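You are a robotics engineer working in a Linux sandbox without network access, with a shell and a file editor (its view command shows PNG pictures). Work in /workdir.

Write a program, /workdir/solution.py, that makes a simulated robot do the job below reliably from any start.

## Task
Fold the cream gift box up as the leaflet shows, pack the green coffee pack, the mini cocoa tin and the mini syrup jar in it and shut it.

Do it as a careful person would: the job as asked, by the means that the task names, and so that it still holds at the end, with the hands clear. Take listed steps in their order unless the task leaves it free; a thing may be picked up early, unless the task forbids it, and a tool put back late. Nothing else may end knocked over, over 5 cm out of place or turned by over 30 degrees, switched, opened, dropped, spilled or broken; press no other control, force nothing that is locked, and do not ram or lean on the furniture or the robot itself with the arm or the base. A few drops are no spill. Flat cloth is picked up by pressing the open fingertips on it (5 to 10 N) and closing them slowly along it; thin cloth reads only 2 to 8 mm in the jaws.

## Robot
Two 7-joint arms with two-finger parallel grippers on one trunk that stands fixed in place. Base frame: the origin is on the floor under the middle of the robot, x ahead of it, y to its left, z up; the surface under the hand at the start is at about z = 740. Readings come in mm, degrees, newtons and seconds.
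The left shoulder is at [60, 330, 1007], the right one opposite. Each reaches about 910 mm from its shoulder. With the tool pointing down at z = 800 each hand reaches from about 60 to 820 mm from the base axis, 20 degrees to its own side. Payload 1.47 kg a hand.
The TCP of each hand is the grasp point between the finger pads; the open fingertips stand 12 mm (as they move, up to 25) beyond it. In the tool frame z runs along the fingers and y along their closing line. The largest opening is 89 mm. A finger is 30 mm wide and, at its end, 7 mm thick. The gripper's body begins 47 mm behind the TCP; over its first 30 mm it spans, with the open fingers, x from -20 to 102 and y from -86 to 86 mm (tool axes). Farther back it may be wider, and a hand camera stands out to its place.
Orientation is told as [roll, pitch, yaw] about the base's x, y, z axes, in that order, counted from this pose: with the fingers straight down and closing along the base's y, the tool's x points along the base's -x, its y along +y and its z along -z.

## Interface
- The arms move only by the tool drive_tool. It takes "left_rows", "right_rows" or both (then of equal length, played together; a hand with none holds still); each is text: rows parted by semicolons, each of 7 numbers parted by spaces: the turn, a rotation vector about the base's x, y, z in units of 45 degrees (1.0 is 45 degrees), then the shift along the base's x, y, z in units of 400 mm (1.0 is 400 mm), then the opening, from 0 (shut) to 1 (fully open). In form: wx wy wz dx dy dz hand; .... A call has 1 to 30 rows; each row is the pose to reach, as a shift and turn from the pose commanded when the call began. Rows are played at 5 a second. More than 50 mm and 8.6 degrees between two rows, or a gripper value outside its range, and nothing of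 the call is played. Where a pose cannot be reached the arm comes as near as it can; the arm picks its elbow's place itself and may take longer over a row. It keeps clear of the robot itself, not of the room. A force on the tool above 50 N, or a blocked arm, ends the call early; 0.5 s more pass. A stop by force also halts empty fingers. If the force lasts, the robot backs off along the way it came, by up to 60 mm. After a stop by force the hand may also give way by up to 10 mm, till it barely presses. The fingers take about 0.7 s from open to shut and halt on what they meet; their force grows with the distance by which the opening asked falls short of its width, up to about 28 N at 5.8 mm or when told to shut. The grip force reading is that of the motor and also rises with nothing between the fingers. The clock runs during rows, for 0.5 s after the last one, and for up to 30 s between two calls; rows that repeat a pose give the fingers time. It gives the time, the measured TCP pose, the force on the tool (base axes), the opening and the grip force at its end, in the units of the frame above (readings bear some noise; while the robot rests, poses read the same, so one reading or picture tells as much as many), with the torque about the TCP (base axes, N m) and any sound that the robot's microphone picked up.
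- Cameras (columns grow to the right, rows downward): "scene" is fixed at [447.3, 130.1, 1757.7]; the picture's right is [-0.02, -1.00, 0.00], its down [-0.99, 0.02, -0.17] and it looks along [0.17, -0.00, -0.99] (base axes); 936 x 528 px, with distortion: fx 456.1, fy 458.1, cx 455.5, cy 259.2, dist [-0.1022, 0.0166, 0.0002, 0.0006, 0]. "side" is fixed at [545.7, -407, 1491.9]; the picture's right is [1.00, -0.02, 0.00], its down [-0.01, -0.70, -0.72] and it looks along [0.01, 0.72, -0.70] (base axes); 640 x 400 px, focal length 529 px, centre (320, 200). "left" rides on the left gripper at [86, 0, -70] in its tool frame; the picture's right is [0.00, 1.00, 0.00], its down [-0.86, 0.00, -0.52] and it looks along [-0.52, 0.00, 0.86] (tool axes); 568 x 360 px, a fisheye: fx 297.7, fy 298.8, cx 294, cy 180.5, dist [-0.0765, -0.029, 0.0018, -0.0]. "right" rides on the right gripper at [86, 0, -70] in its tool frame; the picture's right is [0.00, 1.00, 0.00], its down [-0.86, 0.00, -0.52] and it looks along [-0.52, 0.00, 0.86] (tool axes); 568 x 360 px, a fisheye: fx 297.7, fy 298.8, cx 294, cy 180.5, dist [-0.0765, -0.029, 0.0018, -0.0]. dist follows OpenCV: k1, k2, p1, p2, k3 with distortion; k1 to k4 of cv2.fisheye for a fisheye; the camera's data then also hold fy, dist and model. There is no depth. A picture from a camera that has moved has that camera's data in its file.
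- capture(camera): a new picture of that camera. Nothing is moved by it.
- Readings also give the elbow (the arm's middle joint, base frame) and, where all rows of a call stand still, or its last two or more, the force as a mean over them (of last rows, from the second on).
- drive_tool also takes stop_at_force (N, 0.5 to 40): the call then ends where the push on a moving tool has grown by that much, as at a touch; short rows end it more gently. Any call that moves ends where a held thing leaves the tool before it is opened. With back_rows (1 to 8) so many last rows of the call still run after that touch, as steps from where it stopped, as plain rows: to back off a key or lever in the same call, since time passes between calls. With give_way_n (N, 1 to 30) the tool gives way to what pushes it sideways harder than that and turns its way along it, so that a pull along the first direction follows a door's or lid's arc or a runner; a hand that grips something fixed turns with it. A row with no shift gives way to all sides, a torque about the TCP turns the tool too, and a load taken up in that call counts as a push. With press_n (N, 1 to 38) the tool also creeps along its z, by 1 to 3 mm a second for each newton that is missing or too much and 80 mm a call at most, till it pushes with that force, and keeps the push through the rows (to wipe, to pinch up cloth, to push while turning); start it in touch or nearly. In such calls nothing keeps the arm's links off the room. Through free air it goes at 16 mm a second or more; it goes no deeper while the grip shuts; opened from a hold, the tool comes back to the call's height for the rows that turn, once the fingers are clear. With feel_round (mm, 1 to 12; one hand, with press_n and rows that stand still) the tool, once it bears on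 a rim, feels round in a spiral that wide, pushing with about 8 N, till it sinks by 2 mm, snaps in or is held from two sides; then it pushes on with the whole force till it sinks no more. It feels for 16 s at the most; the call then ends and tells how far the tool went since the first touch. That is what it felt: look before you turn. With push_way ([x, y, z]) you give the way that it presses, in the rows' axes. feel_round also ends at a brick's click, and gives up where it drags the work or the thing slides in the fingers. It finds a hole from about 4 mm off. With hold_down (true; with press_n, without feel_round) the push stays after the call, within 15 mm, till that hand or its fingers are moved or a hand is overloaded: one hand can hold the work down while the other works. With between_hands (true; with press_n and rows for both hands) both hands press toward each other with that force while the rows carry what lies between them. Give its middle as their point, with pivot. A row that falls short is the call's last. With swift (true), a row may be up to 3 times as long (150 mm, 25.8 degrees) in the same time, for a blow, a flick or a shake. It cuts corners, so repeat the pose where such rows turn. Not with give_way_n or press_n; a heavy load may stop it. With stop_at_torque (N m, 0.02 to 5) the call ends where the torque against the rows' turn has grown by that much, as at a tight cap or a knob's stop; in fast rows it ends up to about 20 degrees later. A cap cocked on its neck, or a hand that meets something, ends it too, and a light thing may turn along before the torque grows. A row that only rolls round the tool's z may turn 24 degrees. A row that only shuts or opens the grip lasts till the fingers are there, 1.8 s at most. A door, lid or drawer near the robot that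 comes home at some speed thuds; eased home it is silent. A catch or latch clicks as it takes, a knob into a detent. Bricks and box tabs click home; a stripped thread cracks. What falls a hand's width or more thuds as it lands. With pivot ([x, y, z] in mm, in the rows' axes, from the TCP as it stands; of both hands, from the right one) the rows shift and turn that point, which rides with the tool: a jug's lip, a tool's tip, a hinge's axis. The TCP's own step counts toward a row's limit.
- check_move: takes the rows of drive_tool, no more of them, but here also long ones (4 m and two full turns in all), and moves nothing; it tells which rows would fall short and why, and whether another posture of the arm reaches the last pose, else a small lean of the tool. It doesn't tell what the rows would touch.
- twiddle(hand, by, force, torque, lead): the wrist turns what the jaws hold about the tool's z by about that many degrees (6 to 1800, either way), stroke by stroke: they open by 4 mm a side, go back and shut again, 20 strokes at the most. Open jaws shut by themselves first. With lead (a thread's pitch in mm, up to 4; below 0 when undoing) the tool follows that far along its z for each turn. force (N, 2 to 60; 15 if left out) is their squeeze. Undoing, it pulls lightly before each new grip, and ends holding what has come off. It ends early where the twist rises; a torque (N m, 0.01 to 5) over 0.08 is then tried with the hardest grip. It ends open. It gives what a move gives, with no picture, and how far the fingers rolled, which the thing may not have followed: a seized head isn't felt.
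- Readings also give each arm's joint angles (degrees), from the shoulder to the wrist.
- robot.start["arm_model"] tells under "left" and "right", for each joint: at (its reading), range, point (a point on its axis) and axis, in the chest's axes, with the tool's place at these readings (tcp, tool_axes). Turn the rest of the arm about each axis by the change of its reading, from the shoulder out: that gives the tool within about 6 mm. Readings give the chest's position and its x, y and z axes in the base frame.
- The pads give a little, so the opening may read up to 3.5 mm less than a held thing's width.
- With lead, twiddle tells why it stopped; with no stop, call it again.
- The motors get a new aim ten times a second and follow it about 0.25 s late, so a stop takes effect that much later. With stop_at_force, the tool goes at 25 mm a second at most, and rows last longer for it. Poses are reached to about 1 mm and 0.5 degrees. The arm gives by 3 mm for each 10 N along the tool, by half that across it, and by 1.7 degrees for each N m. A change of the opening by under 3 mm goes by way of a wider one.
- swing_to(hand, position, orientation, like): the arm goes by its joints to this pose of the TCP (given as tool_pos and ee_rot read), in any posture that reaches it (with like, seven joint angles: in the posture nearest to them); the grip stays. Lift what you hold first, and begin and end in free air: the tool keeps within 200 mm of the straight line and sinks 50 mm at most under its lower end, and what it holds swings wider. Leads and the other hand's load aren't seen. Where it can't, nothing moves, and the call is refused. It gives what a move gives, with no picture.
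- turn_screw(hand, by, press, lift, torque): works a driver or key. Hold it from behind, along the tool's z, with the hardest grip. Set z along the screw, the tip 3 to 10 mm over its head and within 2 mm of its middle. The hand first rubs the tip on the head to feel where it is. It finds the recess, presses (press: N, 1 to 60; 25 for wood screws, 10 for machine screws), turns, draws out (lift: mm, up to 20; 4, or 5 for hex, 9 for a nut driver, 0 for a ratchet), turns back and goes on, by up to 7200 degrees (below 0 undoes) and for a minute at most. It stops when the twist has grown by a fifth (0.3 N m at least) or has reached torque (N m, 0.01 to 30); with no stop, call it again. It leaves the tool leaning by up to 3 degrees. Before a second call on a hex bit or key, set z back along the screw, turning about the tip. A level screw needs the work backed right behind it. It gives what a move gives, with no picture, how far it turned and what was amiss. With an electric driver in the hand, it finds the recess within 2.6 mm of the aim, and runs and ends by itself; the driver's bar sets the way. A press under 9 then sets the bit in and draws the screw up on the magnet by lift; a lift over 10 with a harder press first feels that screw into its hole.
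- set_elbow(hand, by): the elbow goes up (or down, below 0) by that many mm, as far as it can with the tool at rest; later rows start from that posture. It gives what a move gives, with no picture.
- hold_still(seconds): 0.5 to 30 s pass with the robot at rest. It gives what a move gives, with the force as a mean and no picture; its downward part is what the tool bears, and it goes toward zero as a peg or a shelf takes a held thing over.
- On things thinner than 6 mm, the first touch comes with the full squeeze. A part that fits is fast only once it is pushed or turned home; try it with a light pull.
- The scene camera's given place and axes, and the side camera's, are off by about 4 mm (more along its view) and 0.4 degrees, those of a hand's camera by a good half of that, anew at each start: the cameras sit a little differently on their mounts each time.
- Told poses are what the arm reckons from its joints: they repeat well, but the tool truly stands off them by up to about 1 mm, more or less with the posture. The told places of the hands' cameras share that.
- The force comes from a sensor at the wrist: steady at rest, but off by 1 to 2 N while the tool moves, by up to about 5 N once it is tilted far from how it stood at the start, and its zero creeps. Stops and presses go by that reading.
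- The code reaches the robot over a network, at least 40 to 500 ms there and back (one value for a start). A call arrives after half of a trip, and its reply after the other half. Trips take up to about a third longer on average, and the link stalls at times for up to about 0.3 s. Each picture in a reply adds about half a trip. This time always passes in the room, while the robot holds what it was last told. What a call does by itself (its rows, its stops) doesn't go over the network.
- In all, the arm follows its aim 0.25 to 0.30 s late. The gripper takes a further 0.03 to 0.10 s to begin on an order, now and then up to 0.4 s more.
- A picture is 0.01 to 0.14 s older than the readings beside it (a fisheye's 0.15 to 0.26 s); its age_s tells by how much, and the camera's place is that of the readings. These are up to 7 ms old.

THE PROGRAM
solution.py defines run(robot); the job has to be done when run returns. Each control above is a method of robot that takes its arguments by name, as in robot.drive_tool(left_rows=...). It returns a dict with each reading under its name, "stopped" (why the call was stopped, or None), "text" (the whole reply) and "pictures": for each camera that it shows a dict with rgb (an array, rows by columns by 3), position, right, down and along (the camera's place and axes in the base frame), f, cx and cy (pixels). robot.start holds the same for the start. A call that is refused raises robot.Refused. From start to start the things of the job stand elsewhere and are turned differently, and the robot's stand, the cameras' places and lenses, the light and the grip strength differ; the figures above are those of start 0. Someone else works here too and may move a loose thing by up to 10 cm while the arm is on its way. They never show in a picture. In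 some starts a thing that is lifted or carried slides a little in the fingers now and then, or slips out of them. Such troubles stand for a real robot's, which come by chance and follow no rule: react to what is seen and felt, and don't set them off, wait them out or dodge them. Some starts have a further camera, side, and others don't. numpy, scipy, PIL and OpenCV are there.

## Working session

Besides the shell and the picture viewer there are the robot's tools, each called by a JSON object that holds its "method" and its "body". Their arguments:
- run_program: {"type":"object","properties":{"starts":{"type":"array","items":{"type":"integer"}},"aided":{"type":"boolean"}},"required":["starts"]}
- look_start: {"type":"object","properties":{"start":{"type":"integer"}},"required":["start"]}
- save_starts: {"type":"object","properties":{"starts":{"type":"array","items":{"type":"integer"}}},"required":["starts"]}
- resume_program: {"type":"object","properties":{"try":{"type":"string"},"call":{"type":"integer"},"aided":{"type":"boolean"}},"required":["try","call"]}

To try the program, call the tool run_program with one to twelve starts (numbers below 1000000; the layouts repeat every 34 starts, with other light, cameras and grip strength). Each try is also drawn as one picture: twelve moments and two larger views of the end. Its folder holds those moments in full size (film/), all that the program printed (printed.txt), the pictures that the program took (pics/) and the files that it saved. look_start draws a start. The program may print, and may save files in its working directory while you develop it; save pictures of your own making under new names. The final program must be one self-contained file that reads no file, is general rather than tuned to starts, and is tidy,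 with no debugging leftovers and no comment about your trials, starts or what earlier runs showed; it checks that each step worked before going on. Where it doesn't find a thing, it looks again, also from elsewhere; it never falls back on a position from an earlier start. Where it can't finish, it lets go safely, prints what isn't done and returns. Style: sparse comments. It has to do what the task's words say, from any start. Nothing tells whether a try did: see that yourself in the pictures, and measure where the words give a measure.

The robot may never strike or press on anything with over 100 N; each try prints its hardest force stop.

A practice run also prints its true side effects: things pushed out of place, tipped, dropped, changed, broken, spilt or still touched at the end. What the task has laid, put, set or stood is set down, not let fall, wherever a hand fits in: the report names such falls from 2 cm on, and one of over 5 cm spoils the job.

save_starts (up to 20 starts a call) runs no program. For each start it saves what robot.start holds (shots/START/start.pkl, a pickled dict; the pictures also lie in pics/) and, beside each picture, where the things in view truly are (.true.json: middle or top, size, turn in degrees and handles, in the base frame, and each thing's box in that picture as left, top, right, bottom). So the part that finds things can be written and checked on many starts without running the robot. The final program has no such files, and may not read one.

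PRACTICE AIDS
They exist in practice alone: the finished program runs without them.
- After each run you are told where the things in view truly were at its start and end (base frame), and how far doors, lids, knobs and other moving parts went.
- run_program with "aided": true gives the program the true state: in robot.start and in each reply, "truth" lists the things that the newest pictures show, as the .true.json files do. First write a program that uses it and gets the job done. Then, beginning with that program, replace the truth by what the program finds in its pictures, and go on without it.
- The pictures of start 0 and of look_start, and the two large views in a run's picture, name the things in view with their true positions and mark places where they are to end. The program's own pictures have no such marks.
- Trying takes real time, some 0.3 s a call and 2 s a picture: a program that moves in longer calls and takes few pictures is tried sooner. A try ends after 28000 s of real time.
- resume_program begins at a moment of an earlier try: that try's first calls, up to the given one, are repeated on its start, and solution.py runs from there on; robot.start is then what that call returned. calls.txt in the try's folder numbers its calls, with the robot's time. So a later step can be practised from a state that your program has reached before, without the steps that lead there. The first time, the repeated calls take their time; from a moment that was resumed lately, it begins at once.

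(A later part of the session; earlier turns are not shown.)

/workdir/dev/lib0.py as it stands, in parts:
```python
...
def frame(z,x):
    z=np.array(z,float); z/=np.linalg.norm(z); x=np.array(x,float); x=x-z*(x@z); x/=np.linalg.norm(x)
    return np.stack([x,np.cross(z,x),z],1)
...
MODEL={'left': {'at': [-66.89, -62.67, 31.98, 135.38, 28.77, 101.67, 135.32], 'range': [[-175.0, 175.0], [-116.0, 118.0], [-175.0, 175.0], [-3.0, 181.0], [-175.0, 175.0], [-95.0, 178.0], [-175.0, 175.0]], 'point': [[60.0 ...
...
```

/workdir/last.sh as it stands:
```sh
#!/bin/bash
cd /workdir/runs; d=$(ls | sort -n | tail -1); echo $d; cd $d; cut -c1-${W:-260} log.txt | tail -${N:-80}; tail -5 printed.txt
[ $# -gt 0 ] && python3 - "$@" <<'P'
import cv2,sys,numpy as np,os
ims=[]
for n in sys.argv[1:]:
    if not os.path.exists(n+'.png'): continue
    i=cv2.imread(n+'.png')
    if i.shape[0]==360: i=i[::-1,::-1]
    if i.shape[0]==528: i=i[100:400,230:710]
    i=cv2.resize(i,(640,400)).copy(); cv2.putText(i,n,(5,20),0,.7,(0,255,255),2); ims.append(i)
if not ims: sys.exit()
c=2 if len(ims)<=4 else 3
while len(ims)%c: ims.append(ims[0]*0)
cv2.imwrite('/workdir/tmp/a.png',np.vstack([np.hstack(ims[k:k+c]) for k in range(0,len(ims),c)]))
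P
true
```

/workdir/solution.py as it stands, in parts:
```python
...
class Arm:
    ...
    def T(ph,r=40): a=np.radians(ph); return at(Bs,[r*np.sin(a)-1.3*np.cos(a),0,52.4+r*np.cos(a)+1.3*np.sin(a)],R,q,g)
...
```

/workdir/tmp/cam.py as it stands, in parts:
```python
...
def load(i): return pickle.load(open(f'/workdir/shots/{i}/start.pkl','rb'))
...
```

View /workdir/tmp/a.png

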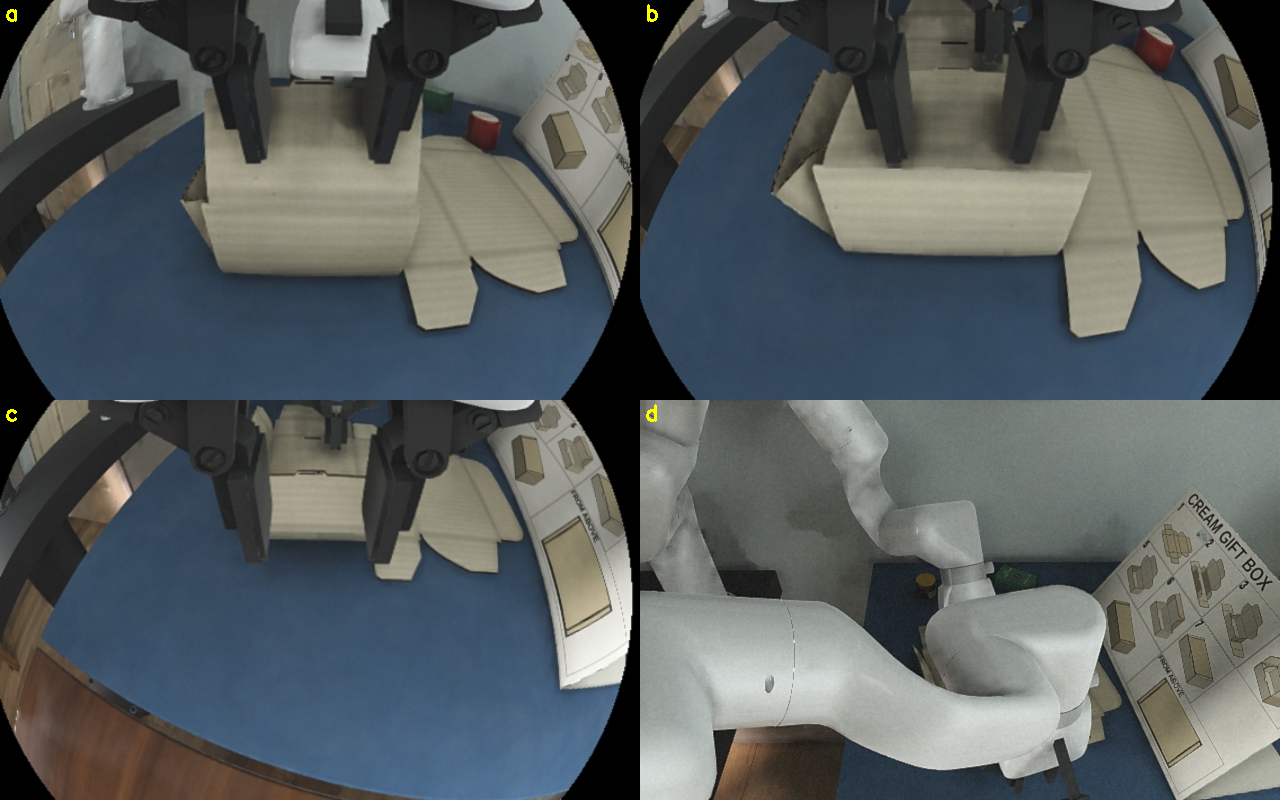

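```bash
cd /workdir
cat > dev/core.py <<'E'
import cv2
import numpy as np
from scipy import ndimage, optimize
from scipy.spatial.transform import Rotation

X, Y, Z = np.eye(3)
DOWN = np.diag([-1., 1., -1.])
HANDS = ('left', 'right')
SIDE = {'left': 1, 'right': -1}
OTHER = {'left': 'right', 'right': 'left'}
TABLE = 740.
SPAN = 88.7


class Trouble(Exception):
    pass


def unit(v):
    v = np.asarray(v, float)
    return v / np.linalg.norm(v)


def rot(axis, deg):
    return Rotation.from_rotvec(unit(axis) * np.radians(deg)).as_matrix()


def rotvec(R):
    return Rotation.from_matrix(R).as_rotvec()


def wrap(deg):
    return (deg + 180) % 360 - 180


def sin(deg):
    return np.sin(np.radians(deg))


def cos(deg):
    return np.cos(np.radians(deg))


def tool(fingers, camera):
    """Tool orientation from the way the fingers point and the side the camera is on."""
    z = unit(fingers)
    x = unit(camera - z * (camera @ z))
    return np.stack([x, np.cross(z, x), z], 1)


def tip(gap, x=0., y=0.):
    """A point level with the fingertips, in the tool frame."""
    return np.array([x, y, np.interp(gap / SPAN, [0, .25, .5, .75, 1], [23.7, 24.6, 23.3, 19, 11.7])])


class Frame:
    def __init__(self, o, R):
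        self.o, self.R = np.asarray(o, float), R

    @staticmethod
    def flat(x, y, yaw):
        return Frame([x, y, TABLE], rot(Z, yaw))

    @property
    def yaw(self):
        return np.degrees(np.arctan2(self.R[1, 0], self.R[0, 0]))

    def out(self, p):
        return self.o + np.asarray(p, float) @ self.R.T

    def into(self, p):
        return (np.asarray(p, float) - self.o) @ self.R

    def sub(self, p, R=np.eye(3)):
        return Frame(self.out(p), self.R @ R)

    def at(self, p, R, gap, point=None):
        """The pose (TCP, orientation, gap) that puts a point of the tool, by default its tip, at p."""
        R = self.R @ R
        return self.out(p) - R @ (tip(gap) if point is None else point), R, gap


WORLD = Frame(np.zeros(3), np.eye(3))


def shifted(pose, by, gap=None):
    return pose[0] + by, pose[1], pose[2] if gap is None else gap


def backed(pose, mm, gap=None):
    return shifted(pose, -mm * pose[1][:, 2], gap)


def between(a, b, k):
    turn = Rotation.from_rotvec(rotvec(b[1] @ a[1].T) * k).as_matrix()
    return a[0] + (b[0] - a[0]) * k, turn @ a[1], a[2] + (b[2] - a[2]) * k


def rows_needed(a, b, step, turn):
    return int(max(np.linalg.norm(b[0] - a[0]) / step, np.degrees(np.linalg.norm(rotvec(b[1] @ a[1].T))) / turn,
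                   abs(b[2] - a[2]) / max(step, 4), 1e-3) - 1e-6) + 1


def dense(path, step, turn):
    out = []
    for a, b in zip(path, path[1:]):
        n = rows_needed(a, b, step, turn)
        out += [between(a, b, (k + 1) / n) for k in range(n)]
    return out


class Arm:
    RADII = np.array([62, 60, 62, 58, 50, 50, 68, 58, 52, 54, 30, 22.])
    LINKS = 8

    def __init__(self, model, chest):
        self.axes = np.array([unit(a) for a in model['axis']])
        self.points = np.array(model['point']) + chest
        self.zero = np.array(model['at'])
        self.tcp = np.array(model['tcp']) + chest
        self.R = Rotation.from_matrix(np.array(model['tool_axes']).T).as_matrix()
        self.low, self.high = np.array(model['range']).T
        self.K = np.array([np.cross(np.eye(3), a) for a in self.axes])
        self.KK = self.K @ self.K

    def fk(self, q):
        d = (q - self.zero)[:, None, None]
        R, t, P, A = np.eye(3), np.zeros(3), [], []
        for a, p, Q in zip(self.axes, self.points, np.eye(3) + sin(d) * self.K + (1 - cos(d)) * self.KK):
            P.append(R @ p + t)
            A.append(R @ a)
            R = R @ Q
            t = P[-1] - R @ p
        return R @ self.tcp + t, R @ self.R, np.array(P), np.array(A)

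    def ik(self, q, p, R, tries=12):
        """Least joint motion from q, as the rows are played. Gives the joints, the miss and the free direction."""
        for _ in range(tries):
            t, Q, P, A = self.fk(q)
            D = R @ Q.T
            e = np.r_[(p - t) / 300, D[2, 1] - D[1, 2], D[0, 2] - D[2, 0], D[1, 0] - D[0, 1]] * [1, 1, 1, .5, .5, .5]
            J = np.vstack([np.cross(A, t - P).T / 300, A.T])
            if np.abs(e).max() < 2e-3:
                break
            d = J.T @ np.linalg.solve(J @ J.T + 1e-4 * np.eye(6), e)
            q = q + np.degrees(d * min(1, .3 / np.abs(d).max()))
        return q, np.abs(e).max() * 300, J

    def postures(self, p, R):
        """Postures that reach a pose: elbow up, then swung round to either side."""
        sign = np.sign(self.axes[0, 2])
        w = p - R[:, 2] * 247 - self.points[0]
        q = np.array([sign * np.degrees(np.arctan2(w[1], w[0])), 20, 0, 100, 0, 60, 0])
        for pose in dense([(*self.fk(q)[:2], 0), (p, R, 0)], 60, 20):
            q, miss, J = self.ik(q, *pose[:2])
        found = [q]
        for way in (1, -1):
            q, last = found[0], way * np.array([1., 0, -1, 0, 0, 0, 0])
            for k in range(10):
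                free = np.linalg.svd(self.ik(q, p, R)[2])[2][-1]
                last = free * np.sign(free @ last)
                q = self.ik(q + 14 * last, p, R)[0]
                found += [q] * (k % 2)
        return [wrap(q) for q in found] if miss < 2 else []

    def spheres(self, q):
        t, R, P, A = self.fk(q)
        fore = P[5] + A[4] * ((P[3] - P[5]) @ A[4])
        return np.array([P[1] + (P[3] - P[1]) * .35, P[1] + (P[3] - P[1]) * .7, P[3], fore + (P[5] - fore) * .2,
                         fore + (P[5] - fore) * .45, fore + (P[5] - fore) * .7, P[5], t - 235 * R[:, 2],
                         t - 150 * R[:, 2], t - 80 * R[:, 2], t + R @ [86, 0, -70], t - 5 * R[:, 2]])


class Rig:
    def __init__(self, robot):
        self.robot, self.reply = robot, robot.start
        chest = np.array(robot.start['chest position'])
        self.arm = {h: Arm(robot.start['arm_model'][h], chest) for h in HANDS}
        self.cmd = {h: (*self.pose(h), min(self.gap(h), SPAN)) for h in HANDS}
        self.wall, self.leaflet = 480., 650.

    def pose(self, h):
        R = Rotation.from_euler('xyz', self.reply[h + '_ee_rot'], degrees=True).as_matrix() @ DOWN
        return np.array(self.reply[h + '_tool_pos'], float), R

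    def point(self, h, point):
        p, R = self.pose(h)
        return p + R @ point

    def gap(self, h):
        return self.reply[h + '_finger_gap']

    def force(self, h):
        return np.array(self.reply[h + '_force'], float)

    def joints(self, h):
        return np.array(self.reply[h + '_joint angles'], float)

    def play(self, paths, step=45., turn=8., **options):
        """Moves one hand, or both in step, through lists of poses."""
        paths = {h: [self.cmd[h]] + list(path) for h, path in paths.items()}
        rows = {h: [] for h in paths}
        for i in range(max(map(len, paths.values())) - 1):
            legs = {h: (p[min(i, len(p) - 1)], p[min(i + 1, len(p) - 1)]) for h, p in paths.items()}
            n = max(rows_needed(*leg, step, turn) for leg in legs.values())
            for h, leg in legs.items():
                rows[h] += [between(*leg, (k + 1) / n) for k in range(n)]
        for i in range(0, len(rows[h]), 30):
            part = {h: r[i:i + 30] for h, r in rows.items()}
            self.reply = self.robot.drive_tool(**{h + '_rows': self.text(h, r) for h, r in part.items()}, **options)
            stopped = self.reply['stopped']
            for h, r in part.items():
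                self.cmd[h] = (*self.pose(h), r[-1][2]) if stopped or options else r[-1]
            if stopped and not options:
                raise Trouble('a move was stopped: ' + stopped)
            if stopped:
                return True
            for h in part:
                if np.linalg.norm(self.pose(h)[0] - self.cmd[h][0]) > 22:
                    self.cmd[h] = (*self.pose(h), self.cmd[h][2])
                    raise Trouble('the %s hand fell short' % h)
        return False

    def text(self, h, rows):
        p0, R0, _ = self.cmd[h]
        return ';'.join(' '.join('%.5f' % v for v in (*np.degrees(rotvec(R @ R0.T)) / 45, *(p - p0) / 400,
                                                      np.clip(gap / SPAN, 0, 1))) for p, R, gap in rows)

    def go(self, h, *path, **options):
        return self.play({h: path}, **options)

    def move(self, h, by, **options):
        return self.go(h, shifted(self.cmd[h], by), **options)

    def grip(self, h, gap):
        self.cmd[h] = shifted(self.cmd[h], 0, gap)
        self.go(h, self.cmd[h])
        return self.gap(h)

    def feel(self, h, way, force, far, step):
        """Steps along a direction until the push, read at rest, has grown by force."""
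        rest = self.force(h)
        for _ in range(int(far / step) + 1):
            self.move(h, way * step)
            push = (rest - self.force(h)) @ way
            if push >= force:
                return push
        return None

    def press(self, h, force):
        """Bears down on what lies just under the hand, with no sideways load."""
        rest = self.force(h)
        if self.feel(h, -Z, 3, 12, 2.) is None:
            raise Trouble('nothing to press on')
        for _ in range(5):
            f = self.force(h) - rest
            if abs(f[2] - force) < 3.5 and np.hypot(*f[:2]) < 3:
                break
            self.move(h, np.clip([f[0] / 2.2, f[1] / 2.2, (f[2] - force) / 2.6], -5, 5), step=2.5)

    def room(self, h, q, others):
        """The least clearance (mm) of a posture from joint limits, the wall, the table, the leaflet and the other arm."""
        arm = self.arm[h]
        c, r, n = arm.spheres(q), arm.RADII, arm.LINKS
        apart = np.linalg.norm(c[:, None] - others[None], axis=2) - r[:, None] - r[None]
        apart[n:, n:] += 35
        leaflet = np.maximum(self.leaflet + .4 * (c[:, 2] - TABLE) - c[:, 0], c[:, 2] - TABLE - 230) - r
        return min(3 * np.minimum(q - arm.low, arm.high - q).min(), self.wall - (c[:, 1] + r).max(),
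                   (c[:n, 2] - r[:n]).min() - TABLE, leaflet.min() + 25, apart.min())

    def rehearse(self, h, q, path, others, floor=-np.inf):
        """The least clearance along a path of poses played from a posture, and the posture at its end."""
        least = np.inf
        for pose in dense(path, 60, 15):
            q, miss, _ = self.arm[h].ik(q, *pose[:2])
            least = min(least, self.room(h, q, others) if miss < 2 else -500)
            if least < max(floor, -499):
                break
        return least, q

    def best_posture(self, h, path, others):
        best = (-np.inf, -np.inf, None)
        for q in self.arm[h].postures(*path[0][:2]):
            cost = .08 * np.abs(q - self.joints(h))[:6].max()
            least = min(self.room(h, q, others), self.rehearse(h, q, path, others, best[0] + cost)[0])
            best = max(best, (min(least, 60) - cost, least, q), key=lambda b: b[0])
        return best[1:]

    def high(self, h, pose):
        """A pose of the same orientation above everything on the table, on the hand's own side."""
        wrist = pose[0] - 200 * pose[1][:, 2]
        wrist[0] = np.clip(wrist[0], 280, 430)
        wrist[1] = np.clip(wrist[1], 170, min(330, self.wall - 190)) if h == 'left' else np.clip(wrist[1], -380, -130)
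        p = wrist + 200 * pose[1][:, 2]
        p[2] = max(p[2], TABLE + 240)
        return p, pose[1], pose[2]

    def arch(self, h, a, b, clear):
        """From one pose over to another, no lower than a given height above the table."""
        def up(pose):
            return shifted(pose, Z * max(0, TABLE + clear - pose[0][2]))
        return [up(a), up(b), b]

    def enter(self, h, path, clear=150):
        """Brings the hand to the first pose of a path, in a posture that suits the whole path."""
        others = self.arm[OTHER[h]].spheres(self.joints(OTHER[h]))
        now = self.cmd[h]
        direct = self.arch(h, now, path[0], clear)
        least, _ = self.rehearse(h, self.joints(h), [now] + direct + path[1:], others)
        if least < 30:
            start, end = self.high(h, now), self.high(h, path[0])
            way_in = self.arch(h, end, path[0], clear)
            swung, q = self.best_posture(h, way_in + path[1:], others)
            if swung > least + 5:
                self.go(h, *self.arch(h, now, start, clear))
                self.swing(h, end, q)
                direct, least = way_in, swung
        if least < -25:
            raise Trouble('the %s arm has no room for its next move' % h)
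        self.go(h, *direct)

    def swing(self, h, pose, q):
        angles = Rotation.from_matrix(pose[1] @ DOWN.T).as_euler('xyz', degrees=True)
        self.reply = self.robot.swing_to(hand=h, position=pose[0].tolist(), orientation=angles.tolist(), like=q.tolist())
        self.cmd[h] = (pose[0], pose[1], self.cmd[h][2])
        if self.reply['stopped']:
            self.cmd[h] = (*self.pose(h), self.cmd[h][2])
            raise Trouble('a swing was stopped: ' + self.reply['stopped'])

    def look(self, camera):
        return self.robot.capture(camera=camera)['pictures'][camera]
E
python3 - <<'E'
import re
s=open('/workdir/dev/lib0.py').read()
m=s[s.index("MODEL={"):].split('\n')[0]
open('/workdir/dev/shim.py','w').write('''

# ---- dev shim ----
import builtins, json, time
np.set_printoptions(precision=1,suppress=True,linewidth=200)
_log=open('log.txt','w')
def print(*a): builtins.print(*a,file=_log,flush=True)
'''+m+'''
TRUTH={}; FRESH={}
class Spy:
    def __init__(s,robot):
        s.r=robot; s.start=dict(robot.start); s.start.setdefault('arm_model',MODEL); s.Refused=robot.Refused; s.n=0; s.t=s.start.get('t',0); s.note(s.start)
    def note(s,r):
        s.t=r.get('t',s.t)
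        if r.get('truth'):
            FRESH.clear()
            for t in r['truth']: k=t['name'].replace('cream gift box ',''); TRUTH[k]=FRESH[k]=t
        odd={k:v for k,v in r.items() if k not in('text','truth','pictures','t','stopped','arm_model') and not k.startswith(('left_','right_','chest','stops so far','stopped')) and 'joints allow' not in k}
        if odd or r.get('stopped'): print('   ! call',s.n,(r.get('stopped') or '')[:90],str(odd)[:200])
    def __getattr__(s,name):
        def f(**kw):
            s.n+=1; r=getattr(s.r,name)(**kw); s.note(r)
            if name=='swing_to': print('   swing',kw['hand'],np.array(kw['like']).round(),np.array(r[kw['hand']+'_joint angles']).round(),r['t'])
            return r
        return f
PIV={'front wall':(-51.4,0),'back wall':(51.4,0),'left outer wall':(0,93.2),'right outer wall':(0,-93.2),'cream gift box':(0,0)}
def truebox():
    t=TRUTH['cream gift box']; P=[];Q=[]
    for k,uv in PIV.items():
        if k in FRESH: P.append(uv); Q.append(FRESH[k].get('pivot',FRESH[k]['centre'])[:2])
    yaw=t['yaw']+90
    if len(P)<3: return Frame.flat(*t['centre'][:2],yaw)
    P=np.array(P,float);Q=np.array(Q,float); p=P-P.mean(0); q=Q-Q.mean(0)
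    y2=np.degrees(np.arctan2((p[:,0]*q[:,1]-p[:,1]*q[:,0]).sum(),(p*q).sum())); yaw=yaw+np.clip(wrap(y2-yaw),-.5,.5)*.7
    return Frame.flat(*(Q.mean(0)-rot(Z,yaw)[:2,:2]@P.mean(0)),yaw)
SHORT={'front wall':'F','back wall':'B','lid':'lid','tuck flap':'tuck'}
for s_,S_ in(('left','L'),('right','R')): SHORT.update({s_+' front ear':S_+'fe',s_+' back ear':S_+'be',s_+' outer wall':S_+'o',s_+' wall top':S_+'t',s_+' inner wall':S_+'i',s_+' lid wing':S_+'w'})
def st(rig,tag,h=None,B=None):
    t=TRUTH.get('cream gift box')
    s='%s c%d t%.0f '%(tag,rig.robot.n,rig.robot.t)
    if h: s+='F%s gap%.1f '%(rig.force(h) if B is None else B.R.T@rig.force(h),rig.gap(h))
    if t: s+=' '.join('%s%s%.0f'%(v,'=' if k in FRESH else '~',TRUTH[k]['now']) for k,v in SHORT.items() if k in TRUTH and abs(TRUTH[k]['now'])>1.5)+' box%s %.0f t%s'%([int(c) for c in t['centre']],wrap(t['yaw']+90),t['tilt'])
    print(s)
def snap(rig,c,name):
    p=rig.look(c); cv2.imwrite(name+'.png',p['rgb'][...,::-1]); json.dump({k:(v.tolist() if hasattr(v,'tolist') else v) for k,v in p.items() if k!='rgb'},open(name+'.json','w')); return p
''')
E
cat > dev/steps.py <<'E'


# The blank, in the frame of its base: x toward the lid, y to the left. Hinges lie at half the card's thickness.
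CARD, HALF_DEPTH, HALF_WIDTH, HEIGHT = 2.6, 51.4, 93.2, 51.1
EAR_HINGE, FLAP, LID, TUCK, WING_HINGE = 90., 108.3, 99.7, 45., 82.


def lowest(R, gap):
    """How far the lowest fingertip corner lies below the tip's middle."""
    return -min((R @ [x, y, 0])[2] for x in (-15, 15) for y in (-gap / 2 - 6, gap / 2 + 6))


def pin_pose(box, x, y, R):
    return box.at([x, y, CARD + 4 + lowest(R, 0)], R, 0)


class Lift:
    """Gets the fingers' narrow sides under the free edge of a flap that lies flat, and raises it.

    One finger drags the edge up by friction, the other stays on the table and then takes it over."""

    def __init__(self, edge, length, gap, camera=-1, first=1, lean=25.):
        self.edge, self.length, self.gap, self.camera, self.first, self.lean = edge, length, gap, camera, first, lean
        self.offset = gap / 2 + 3
        self.level = 0.

    def pose(self, finger, x, z=None, lean=0., yaw=0., roll=0.):
        R = rot(Y, -lean) @ rot(Z, yaw * self.first) @ rot(X, roll * self.first) @ tool(-Z, self.camera * X)
        y = finger * self.first * self.offset
        corner = tip(self.gap, 15 * self.camera, -y * self.camera)
        floor = self.level + lowest(R, self.gap) + (R @ (corner - tip(self.gap)))[2]
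        return self.edge.at([x, y, floor if z is None else max(z, floor)], R, self.gap, corner)

    def approach(self):
        return [self.pose(1, -7, 45, yaw=-4), self.pose(1, -7, 3, yaw=-4, roll=-.7)]

    def swap(self, x):
        return [self.pose(1, x + .5 * k / 3, yaw=-4, roll=7.5 * k / 3) for k in (1, 2, 3)] + [
            self.pose(1, x + .5, roll=7.5), self.pose(-1, x + .5, yaw=6, roll=7.5)]

    def arc(self, x, until):
        path = []
        for a in [a for a in (7, 10, 14, 19, 25, 32, 40, 50, 60, 70, 80, 90) if a < until] + [until]:
            lean = np.interp(a, [4, 25, 60, 90], [0, self.lean, self.lean, min(self.lean, 10)])
            under, fade = np.interp(a, [10, 30, 60], [3, 5, 12]), max(0, 1 - a / 40)
            path.append(self.pose(-1, x * (.4 + .6 * fade) + self.length * (1 - cos(a)) + under * sin(lean),
                                  self.level + self.length * sin(a) - under * cos(lean), lean, 6 * fade, 7.5 * fade))
        return path

    def path(self, until):
        return self.approach() + self.arc(5, until)[1::3]

    def run(self, rig, h, push, until):
        rig.go(h, *self.approach())
        rest, start = rig.force(h), rig.cmd[h][0]
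        touch = rig.feel(h, -Z, 1., 7, .8)
        if touch is None:
            raise Trouble('no table beside the flap')
        self.level = 3 - start[2] + rig.cmd[h][0][2] + touch / 3 + .3
        for x in np.arange(-1, 22, 1.5):
            rig.go(h, self.pose(1, x, yaw=-4, roll=-.7), step=2.5)
            f = self.edge.R.T @ (rig.force(h) - rest)
            if -f[0] - .4 * max(f[2], 0) > push:
                break
        else:
            raise Trouble('the edge of the flap was not felt')
        rig.go(h, *self.swap(x), turn=3)
        rig.go(h, *self.arc(x + .5, until), step=9, turn=5)


def front_grip(box, y, angle, camera, gap, roll=0.):
    """Fingers astride the front wall, which stands at the given angle."""
    wall = box.sub([-HALF_DEPTH, y, CARD / 2], rot(Y, angle - 90))
    R = rot(X, roll) @ tool(-Z, camera * Y)
    return wall.at([0, 0, 13 + lowest(R, 0)], R, gap)
E
cat > mk.sh <<'E'
#!/bin/bash
cd /workdir; cat dev/core.py dev/steps.py dev/shim.py - > solution.py; python3 -m py_compile solution.py
E
chmod +x mk.sh; ./mk.sh <<'E'
def run(robot):
    rig=Rig(Spy(robot)); rig.wall,rig.leaflet=500,800
    B=truebox(); t0=time.process_time()
    p=WORLD.at([560,-230,790],DOWN,0); rig.enter('right',[p]); rig.go('right',shifted(p,-Z*90),step=3,stop_at_force=5); print('brown',rig.point('right',tip(0))); rig.move('right',Z*60)
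    lift=Lift(B.sub([-102.4,-36,0]),51,26)
    rig.enter('right',lift.path(80)); st(rig,'entered')
    pin=pin_pose(B,10,10,rot(X,-35)@tool(-Z,Y))
    rig.enter('left',[backed(pin,60),pin]); rig.go('left',pin); rig.press('left',30); st(rig,'pin','left')
    lift.run(rig,'right',7,85); st(rig,'lifted','right')
    rig.go('right',lift.pose(-1,10,45,20),lift.pose(-1,-15,70,20)); st(rig,'rest')
    B=truebox()
    path=[backed(front_grip(B,-60,45,-1,40),60),front_grip(B,-60,45,-1,40),front_grip(B,-60,90,-1,0)]
    rig.enter('right',path,clear=110); rig.go('right',path[1]); print(rig.grip('right',0)); st(rig,'pinch','right')
    rig.go('left',backed(rig.cmd['left'],15),step=5); rig.go('left',backed(rig.cmd['left'],100))
    rig.go('right',*[front_grip(B,-60,a,-1,0) for a in(60,75,90)],turn=5); st(rig,'upright','right')
    G=Frame.flat(375+90,-156+140,0)
    rig.go('right',front_grip(G,-60,90,-1,0),step=15); st(rig,'carried','right')
    snap(rig,'right','a'); snap(rig,'scene','b'); print(time.process_time()-t0)
E
```

```text
(no output)
```

{"method": "run_program", "body": {"starts": [0], "aided": true}}

```text
start 0: the program ran to its end; ended at 67 s after 43 calls; force stops 0; side effects: gift front is still touched; picture: runs/024_start0/film.png
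truly, at the start (base frame, mm): cream gift box middle [500.0, 100.0, 741.0], turned -89.0 degrees; green coffee pack middle [675.0, 408.0, 756.0], turned -120.0 degrees; cream gift box inside top [504.0, 100.0, 743.0], turned -89.0 degrees; mini cocoa tin middle [722.0, 264.0, 758.0], turned 23.0 degrees; mini syrup jar middle [490.0, 388.0, 760.0], turned 74.0 degrees; cream gift box right front ear middle [428.0, -14.0, 741.0], turned to -0.0 degrees (shut 90.0, open 0.0); cream gift box right outer wall middle [503.0, -19.0, 741.0], turned to -0.0 degrees (shut 90.0, open 0.0); cream gift box front wall middle [424.0, 98.0, 741.0], turned to 0.0 degrees (shut 90.0, open 0.0); cream gift box right wall top middle [504.0, -48.0, 741.0], turned to -0.0 degrees (shut 90.0, open 0.0); cream gift box right inner wall middle [505.0, -76.0, 741.0], turned to 0.0 degrees (shut 90.0, open 0.0); cream gift box right back ear middle [579.0, -10.0, 741.0], turned to 0.0 degrees (shut 90.0, open 0.0); cream gift box back wall middle [577.0, 102.0, 741.0], turned to -0.0 degrees (shut 90.0, open 0.0); cream gift box left front ear middle [422.0, 210.0, 741.0], turned to -0.0 degrees (shut 90.0, open 0.0); cream gift box left outer wall middle [497.0, 219.0, 741.0], turned to -0.0 degrees (shut 90.0, open 0.0); cream gift box right lid wing middle [656.0, 3.0, 741.0], turned to 0.0 degrees (shut 90.0, open 0.0); cream gift box lid middle [653.0, 104.0, 741.0], turned to -0.0 degrees (shut 90.0, open 0.0)
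truly, at the end (base frame, mm): cream gift box middle [465.0, -14.0, 742.0], turned -90.0 degrees; green coffee pack middle [675.0, 408.0, 756.0], turned -120.0 degrees; cream gift box inside top [469.0, -14.0, 743.0], turned -90.0 degrees; mini cocoa tin middle [722.0, 264.0, 758.0], turned 23.0 degrees; mini syrup jar middle [490.0, 388.0, 760.0], turned 74.0 degrees; cream gift box right front ear middle [414.0, -127.0, 766.0], turned to 0.0 degrees (shut 90.0, open 0.0); cream gift box front wall middle [413.0, -14.0, 768.0], turned to 89.2 degrees (shut 90.0, open 0.0); cream gift box right outer wall middle [466.0, -133.0, 742.0], turned to 0.4 degrees (shut 90.0, open 0.0); cream gift box right wall top middle [466.0, -162.0, 742.0], turned to -0.0 degrees (shut 90.0, open 0.0); cream gift box left inner wall middle [464.0, 162.0, 742.0], turned to -0.0 degrees (shut 90.0, open 0.0); cream gift box left wall top middle [464.0, 134.0, 742.0], turned to -0.0 degrees (shut 90.0, open 0.0); cream gift box right inner wall middle [466.0, -190.0, 742.0], turned to -0.0 degrees (shut 90.0, open 0.0); cream gift box right back ear middle [541.0, -126.0, 742.0], turned to 0.3 degrees (shut 90.0, open 0.0); cream gift box left outer wall middle [464.0, 105.0, 742.0], turned to 0.0 degrees (shut 90.0, open 0.0); cream gift box back wall middle [542.0, -14.0, 742.0], turned to 0.4 degrees (shut 90.0, open 0.0); cream gift box left back ear middle [540.0, 98.0, 742.0], turned to 0.0 degrees (shut 90.0, open 0.0)
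truly, parts that move: cream gift box right front ear turns from 90 (shut) to 0 (open) degrees: -0 at the start, -0 to -0 on the way, 0 at the end; cream gift box right outer wall turns from 90 (shut) to 0 (open) degrees: -0 at the start, -0 to 0.4 on the way, 0.4 at the end; cream gift box front wall turns from 90 (shut) to 0 (open) degrees: 0 at the start, 0 to 89.3 on the way, 89.2 at the end; cream gift box right wall top turns from 90 (shut) to 0 (open) degrees: -0 at the start, -0 to -0 on the way, -0 at the end; cream gift box right inner wall turns from 90 (shut) to 0 (open) degrees: 0 at the start, 0 to 0 on the way, -0 at the end; cream gift box right back ear turns from 90 (shut) to 0 (open) degrees: 0 at the start, 0 to 0.3 on the way, 0.3 at the end; cream gift box back wall turns from 90 (shut) to 0 (open) degrees: -0 at the start, -0 to 0.4 on the way, 0.4 at the end; cream gift box left front ear turns from 90 (shut) to 0 (open) degrees: -0 at the start, -0 to -0 on the way, 0 at the end
```

```bash
cd /workdir; ./last.sh a b
```

```text
024_start0
   swing right [  85.  -37.  -58.  130.  -32.   74. -137.] [  84.  -36.  -57.  131.  -31.   73. -138.] 3.8
   ! call 4 stopped in row 19 (right hand): the force on the tool changed by as much as was asked; the {}
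brown [ 560.2 -229.5  740.8]
   swing right [  69.  -23.  -33.  134.  -13.   66. -134.] [  67.  -22.  -31.  134.  -13.   66. -134.] 15.8
entered c8 t18  box[500, 100, 741] 1 t0
   swing left [-32. -21.  36. 137.  52.  69.  70.] [-30. -20.  35. 136.  51.  68.  71.] 21.8
pin c18 t31 F[-2.   0.4 29.7] gap0.0  box[500, 100, 741] 1 t0
lifted c31 t47 F[-4.8  0.2 -0.5] gap26.1 F=83 box[503, 99, 741] 3 t0
rest c32 t48 F=40 box[503, 99, 741] 3 t0
   swing right [ -9. -43.  51. 161.  20.  13. 113.] [ -9. -44.  52. 161.  22.  13. 112.] 55.1
2.9
pinch c37 t60 F[ 0.4 -2.   0. ] gap2.9 F=45 box[503, 100, 741] 3 t0
upright c40 t64 F[ 0.4 -0.4  2.1] gap2.9 F=89 box[503, 102, 743] 3 t1
carried c41 t67 F[0.1 0.4 0.8] gap2.9 F=89 box[465, -14, 742] 0 t0
   ! call 42  {'taken': ''}
   ! call 43  {'taken': ''}
0.38526536600000005
```

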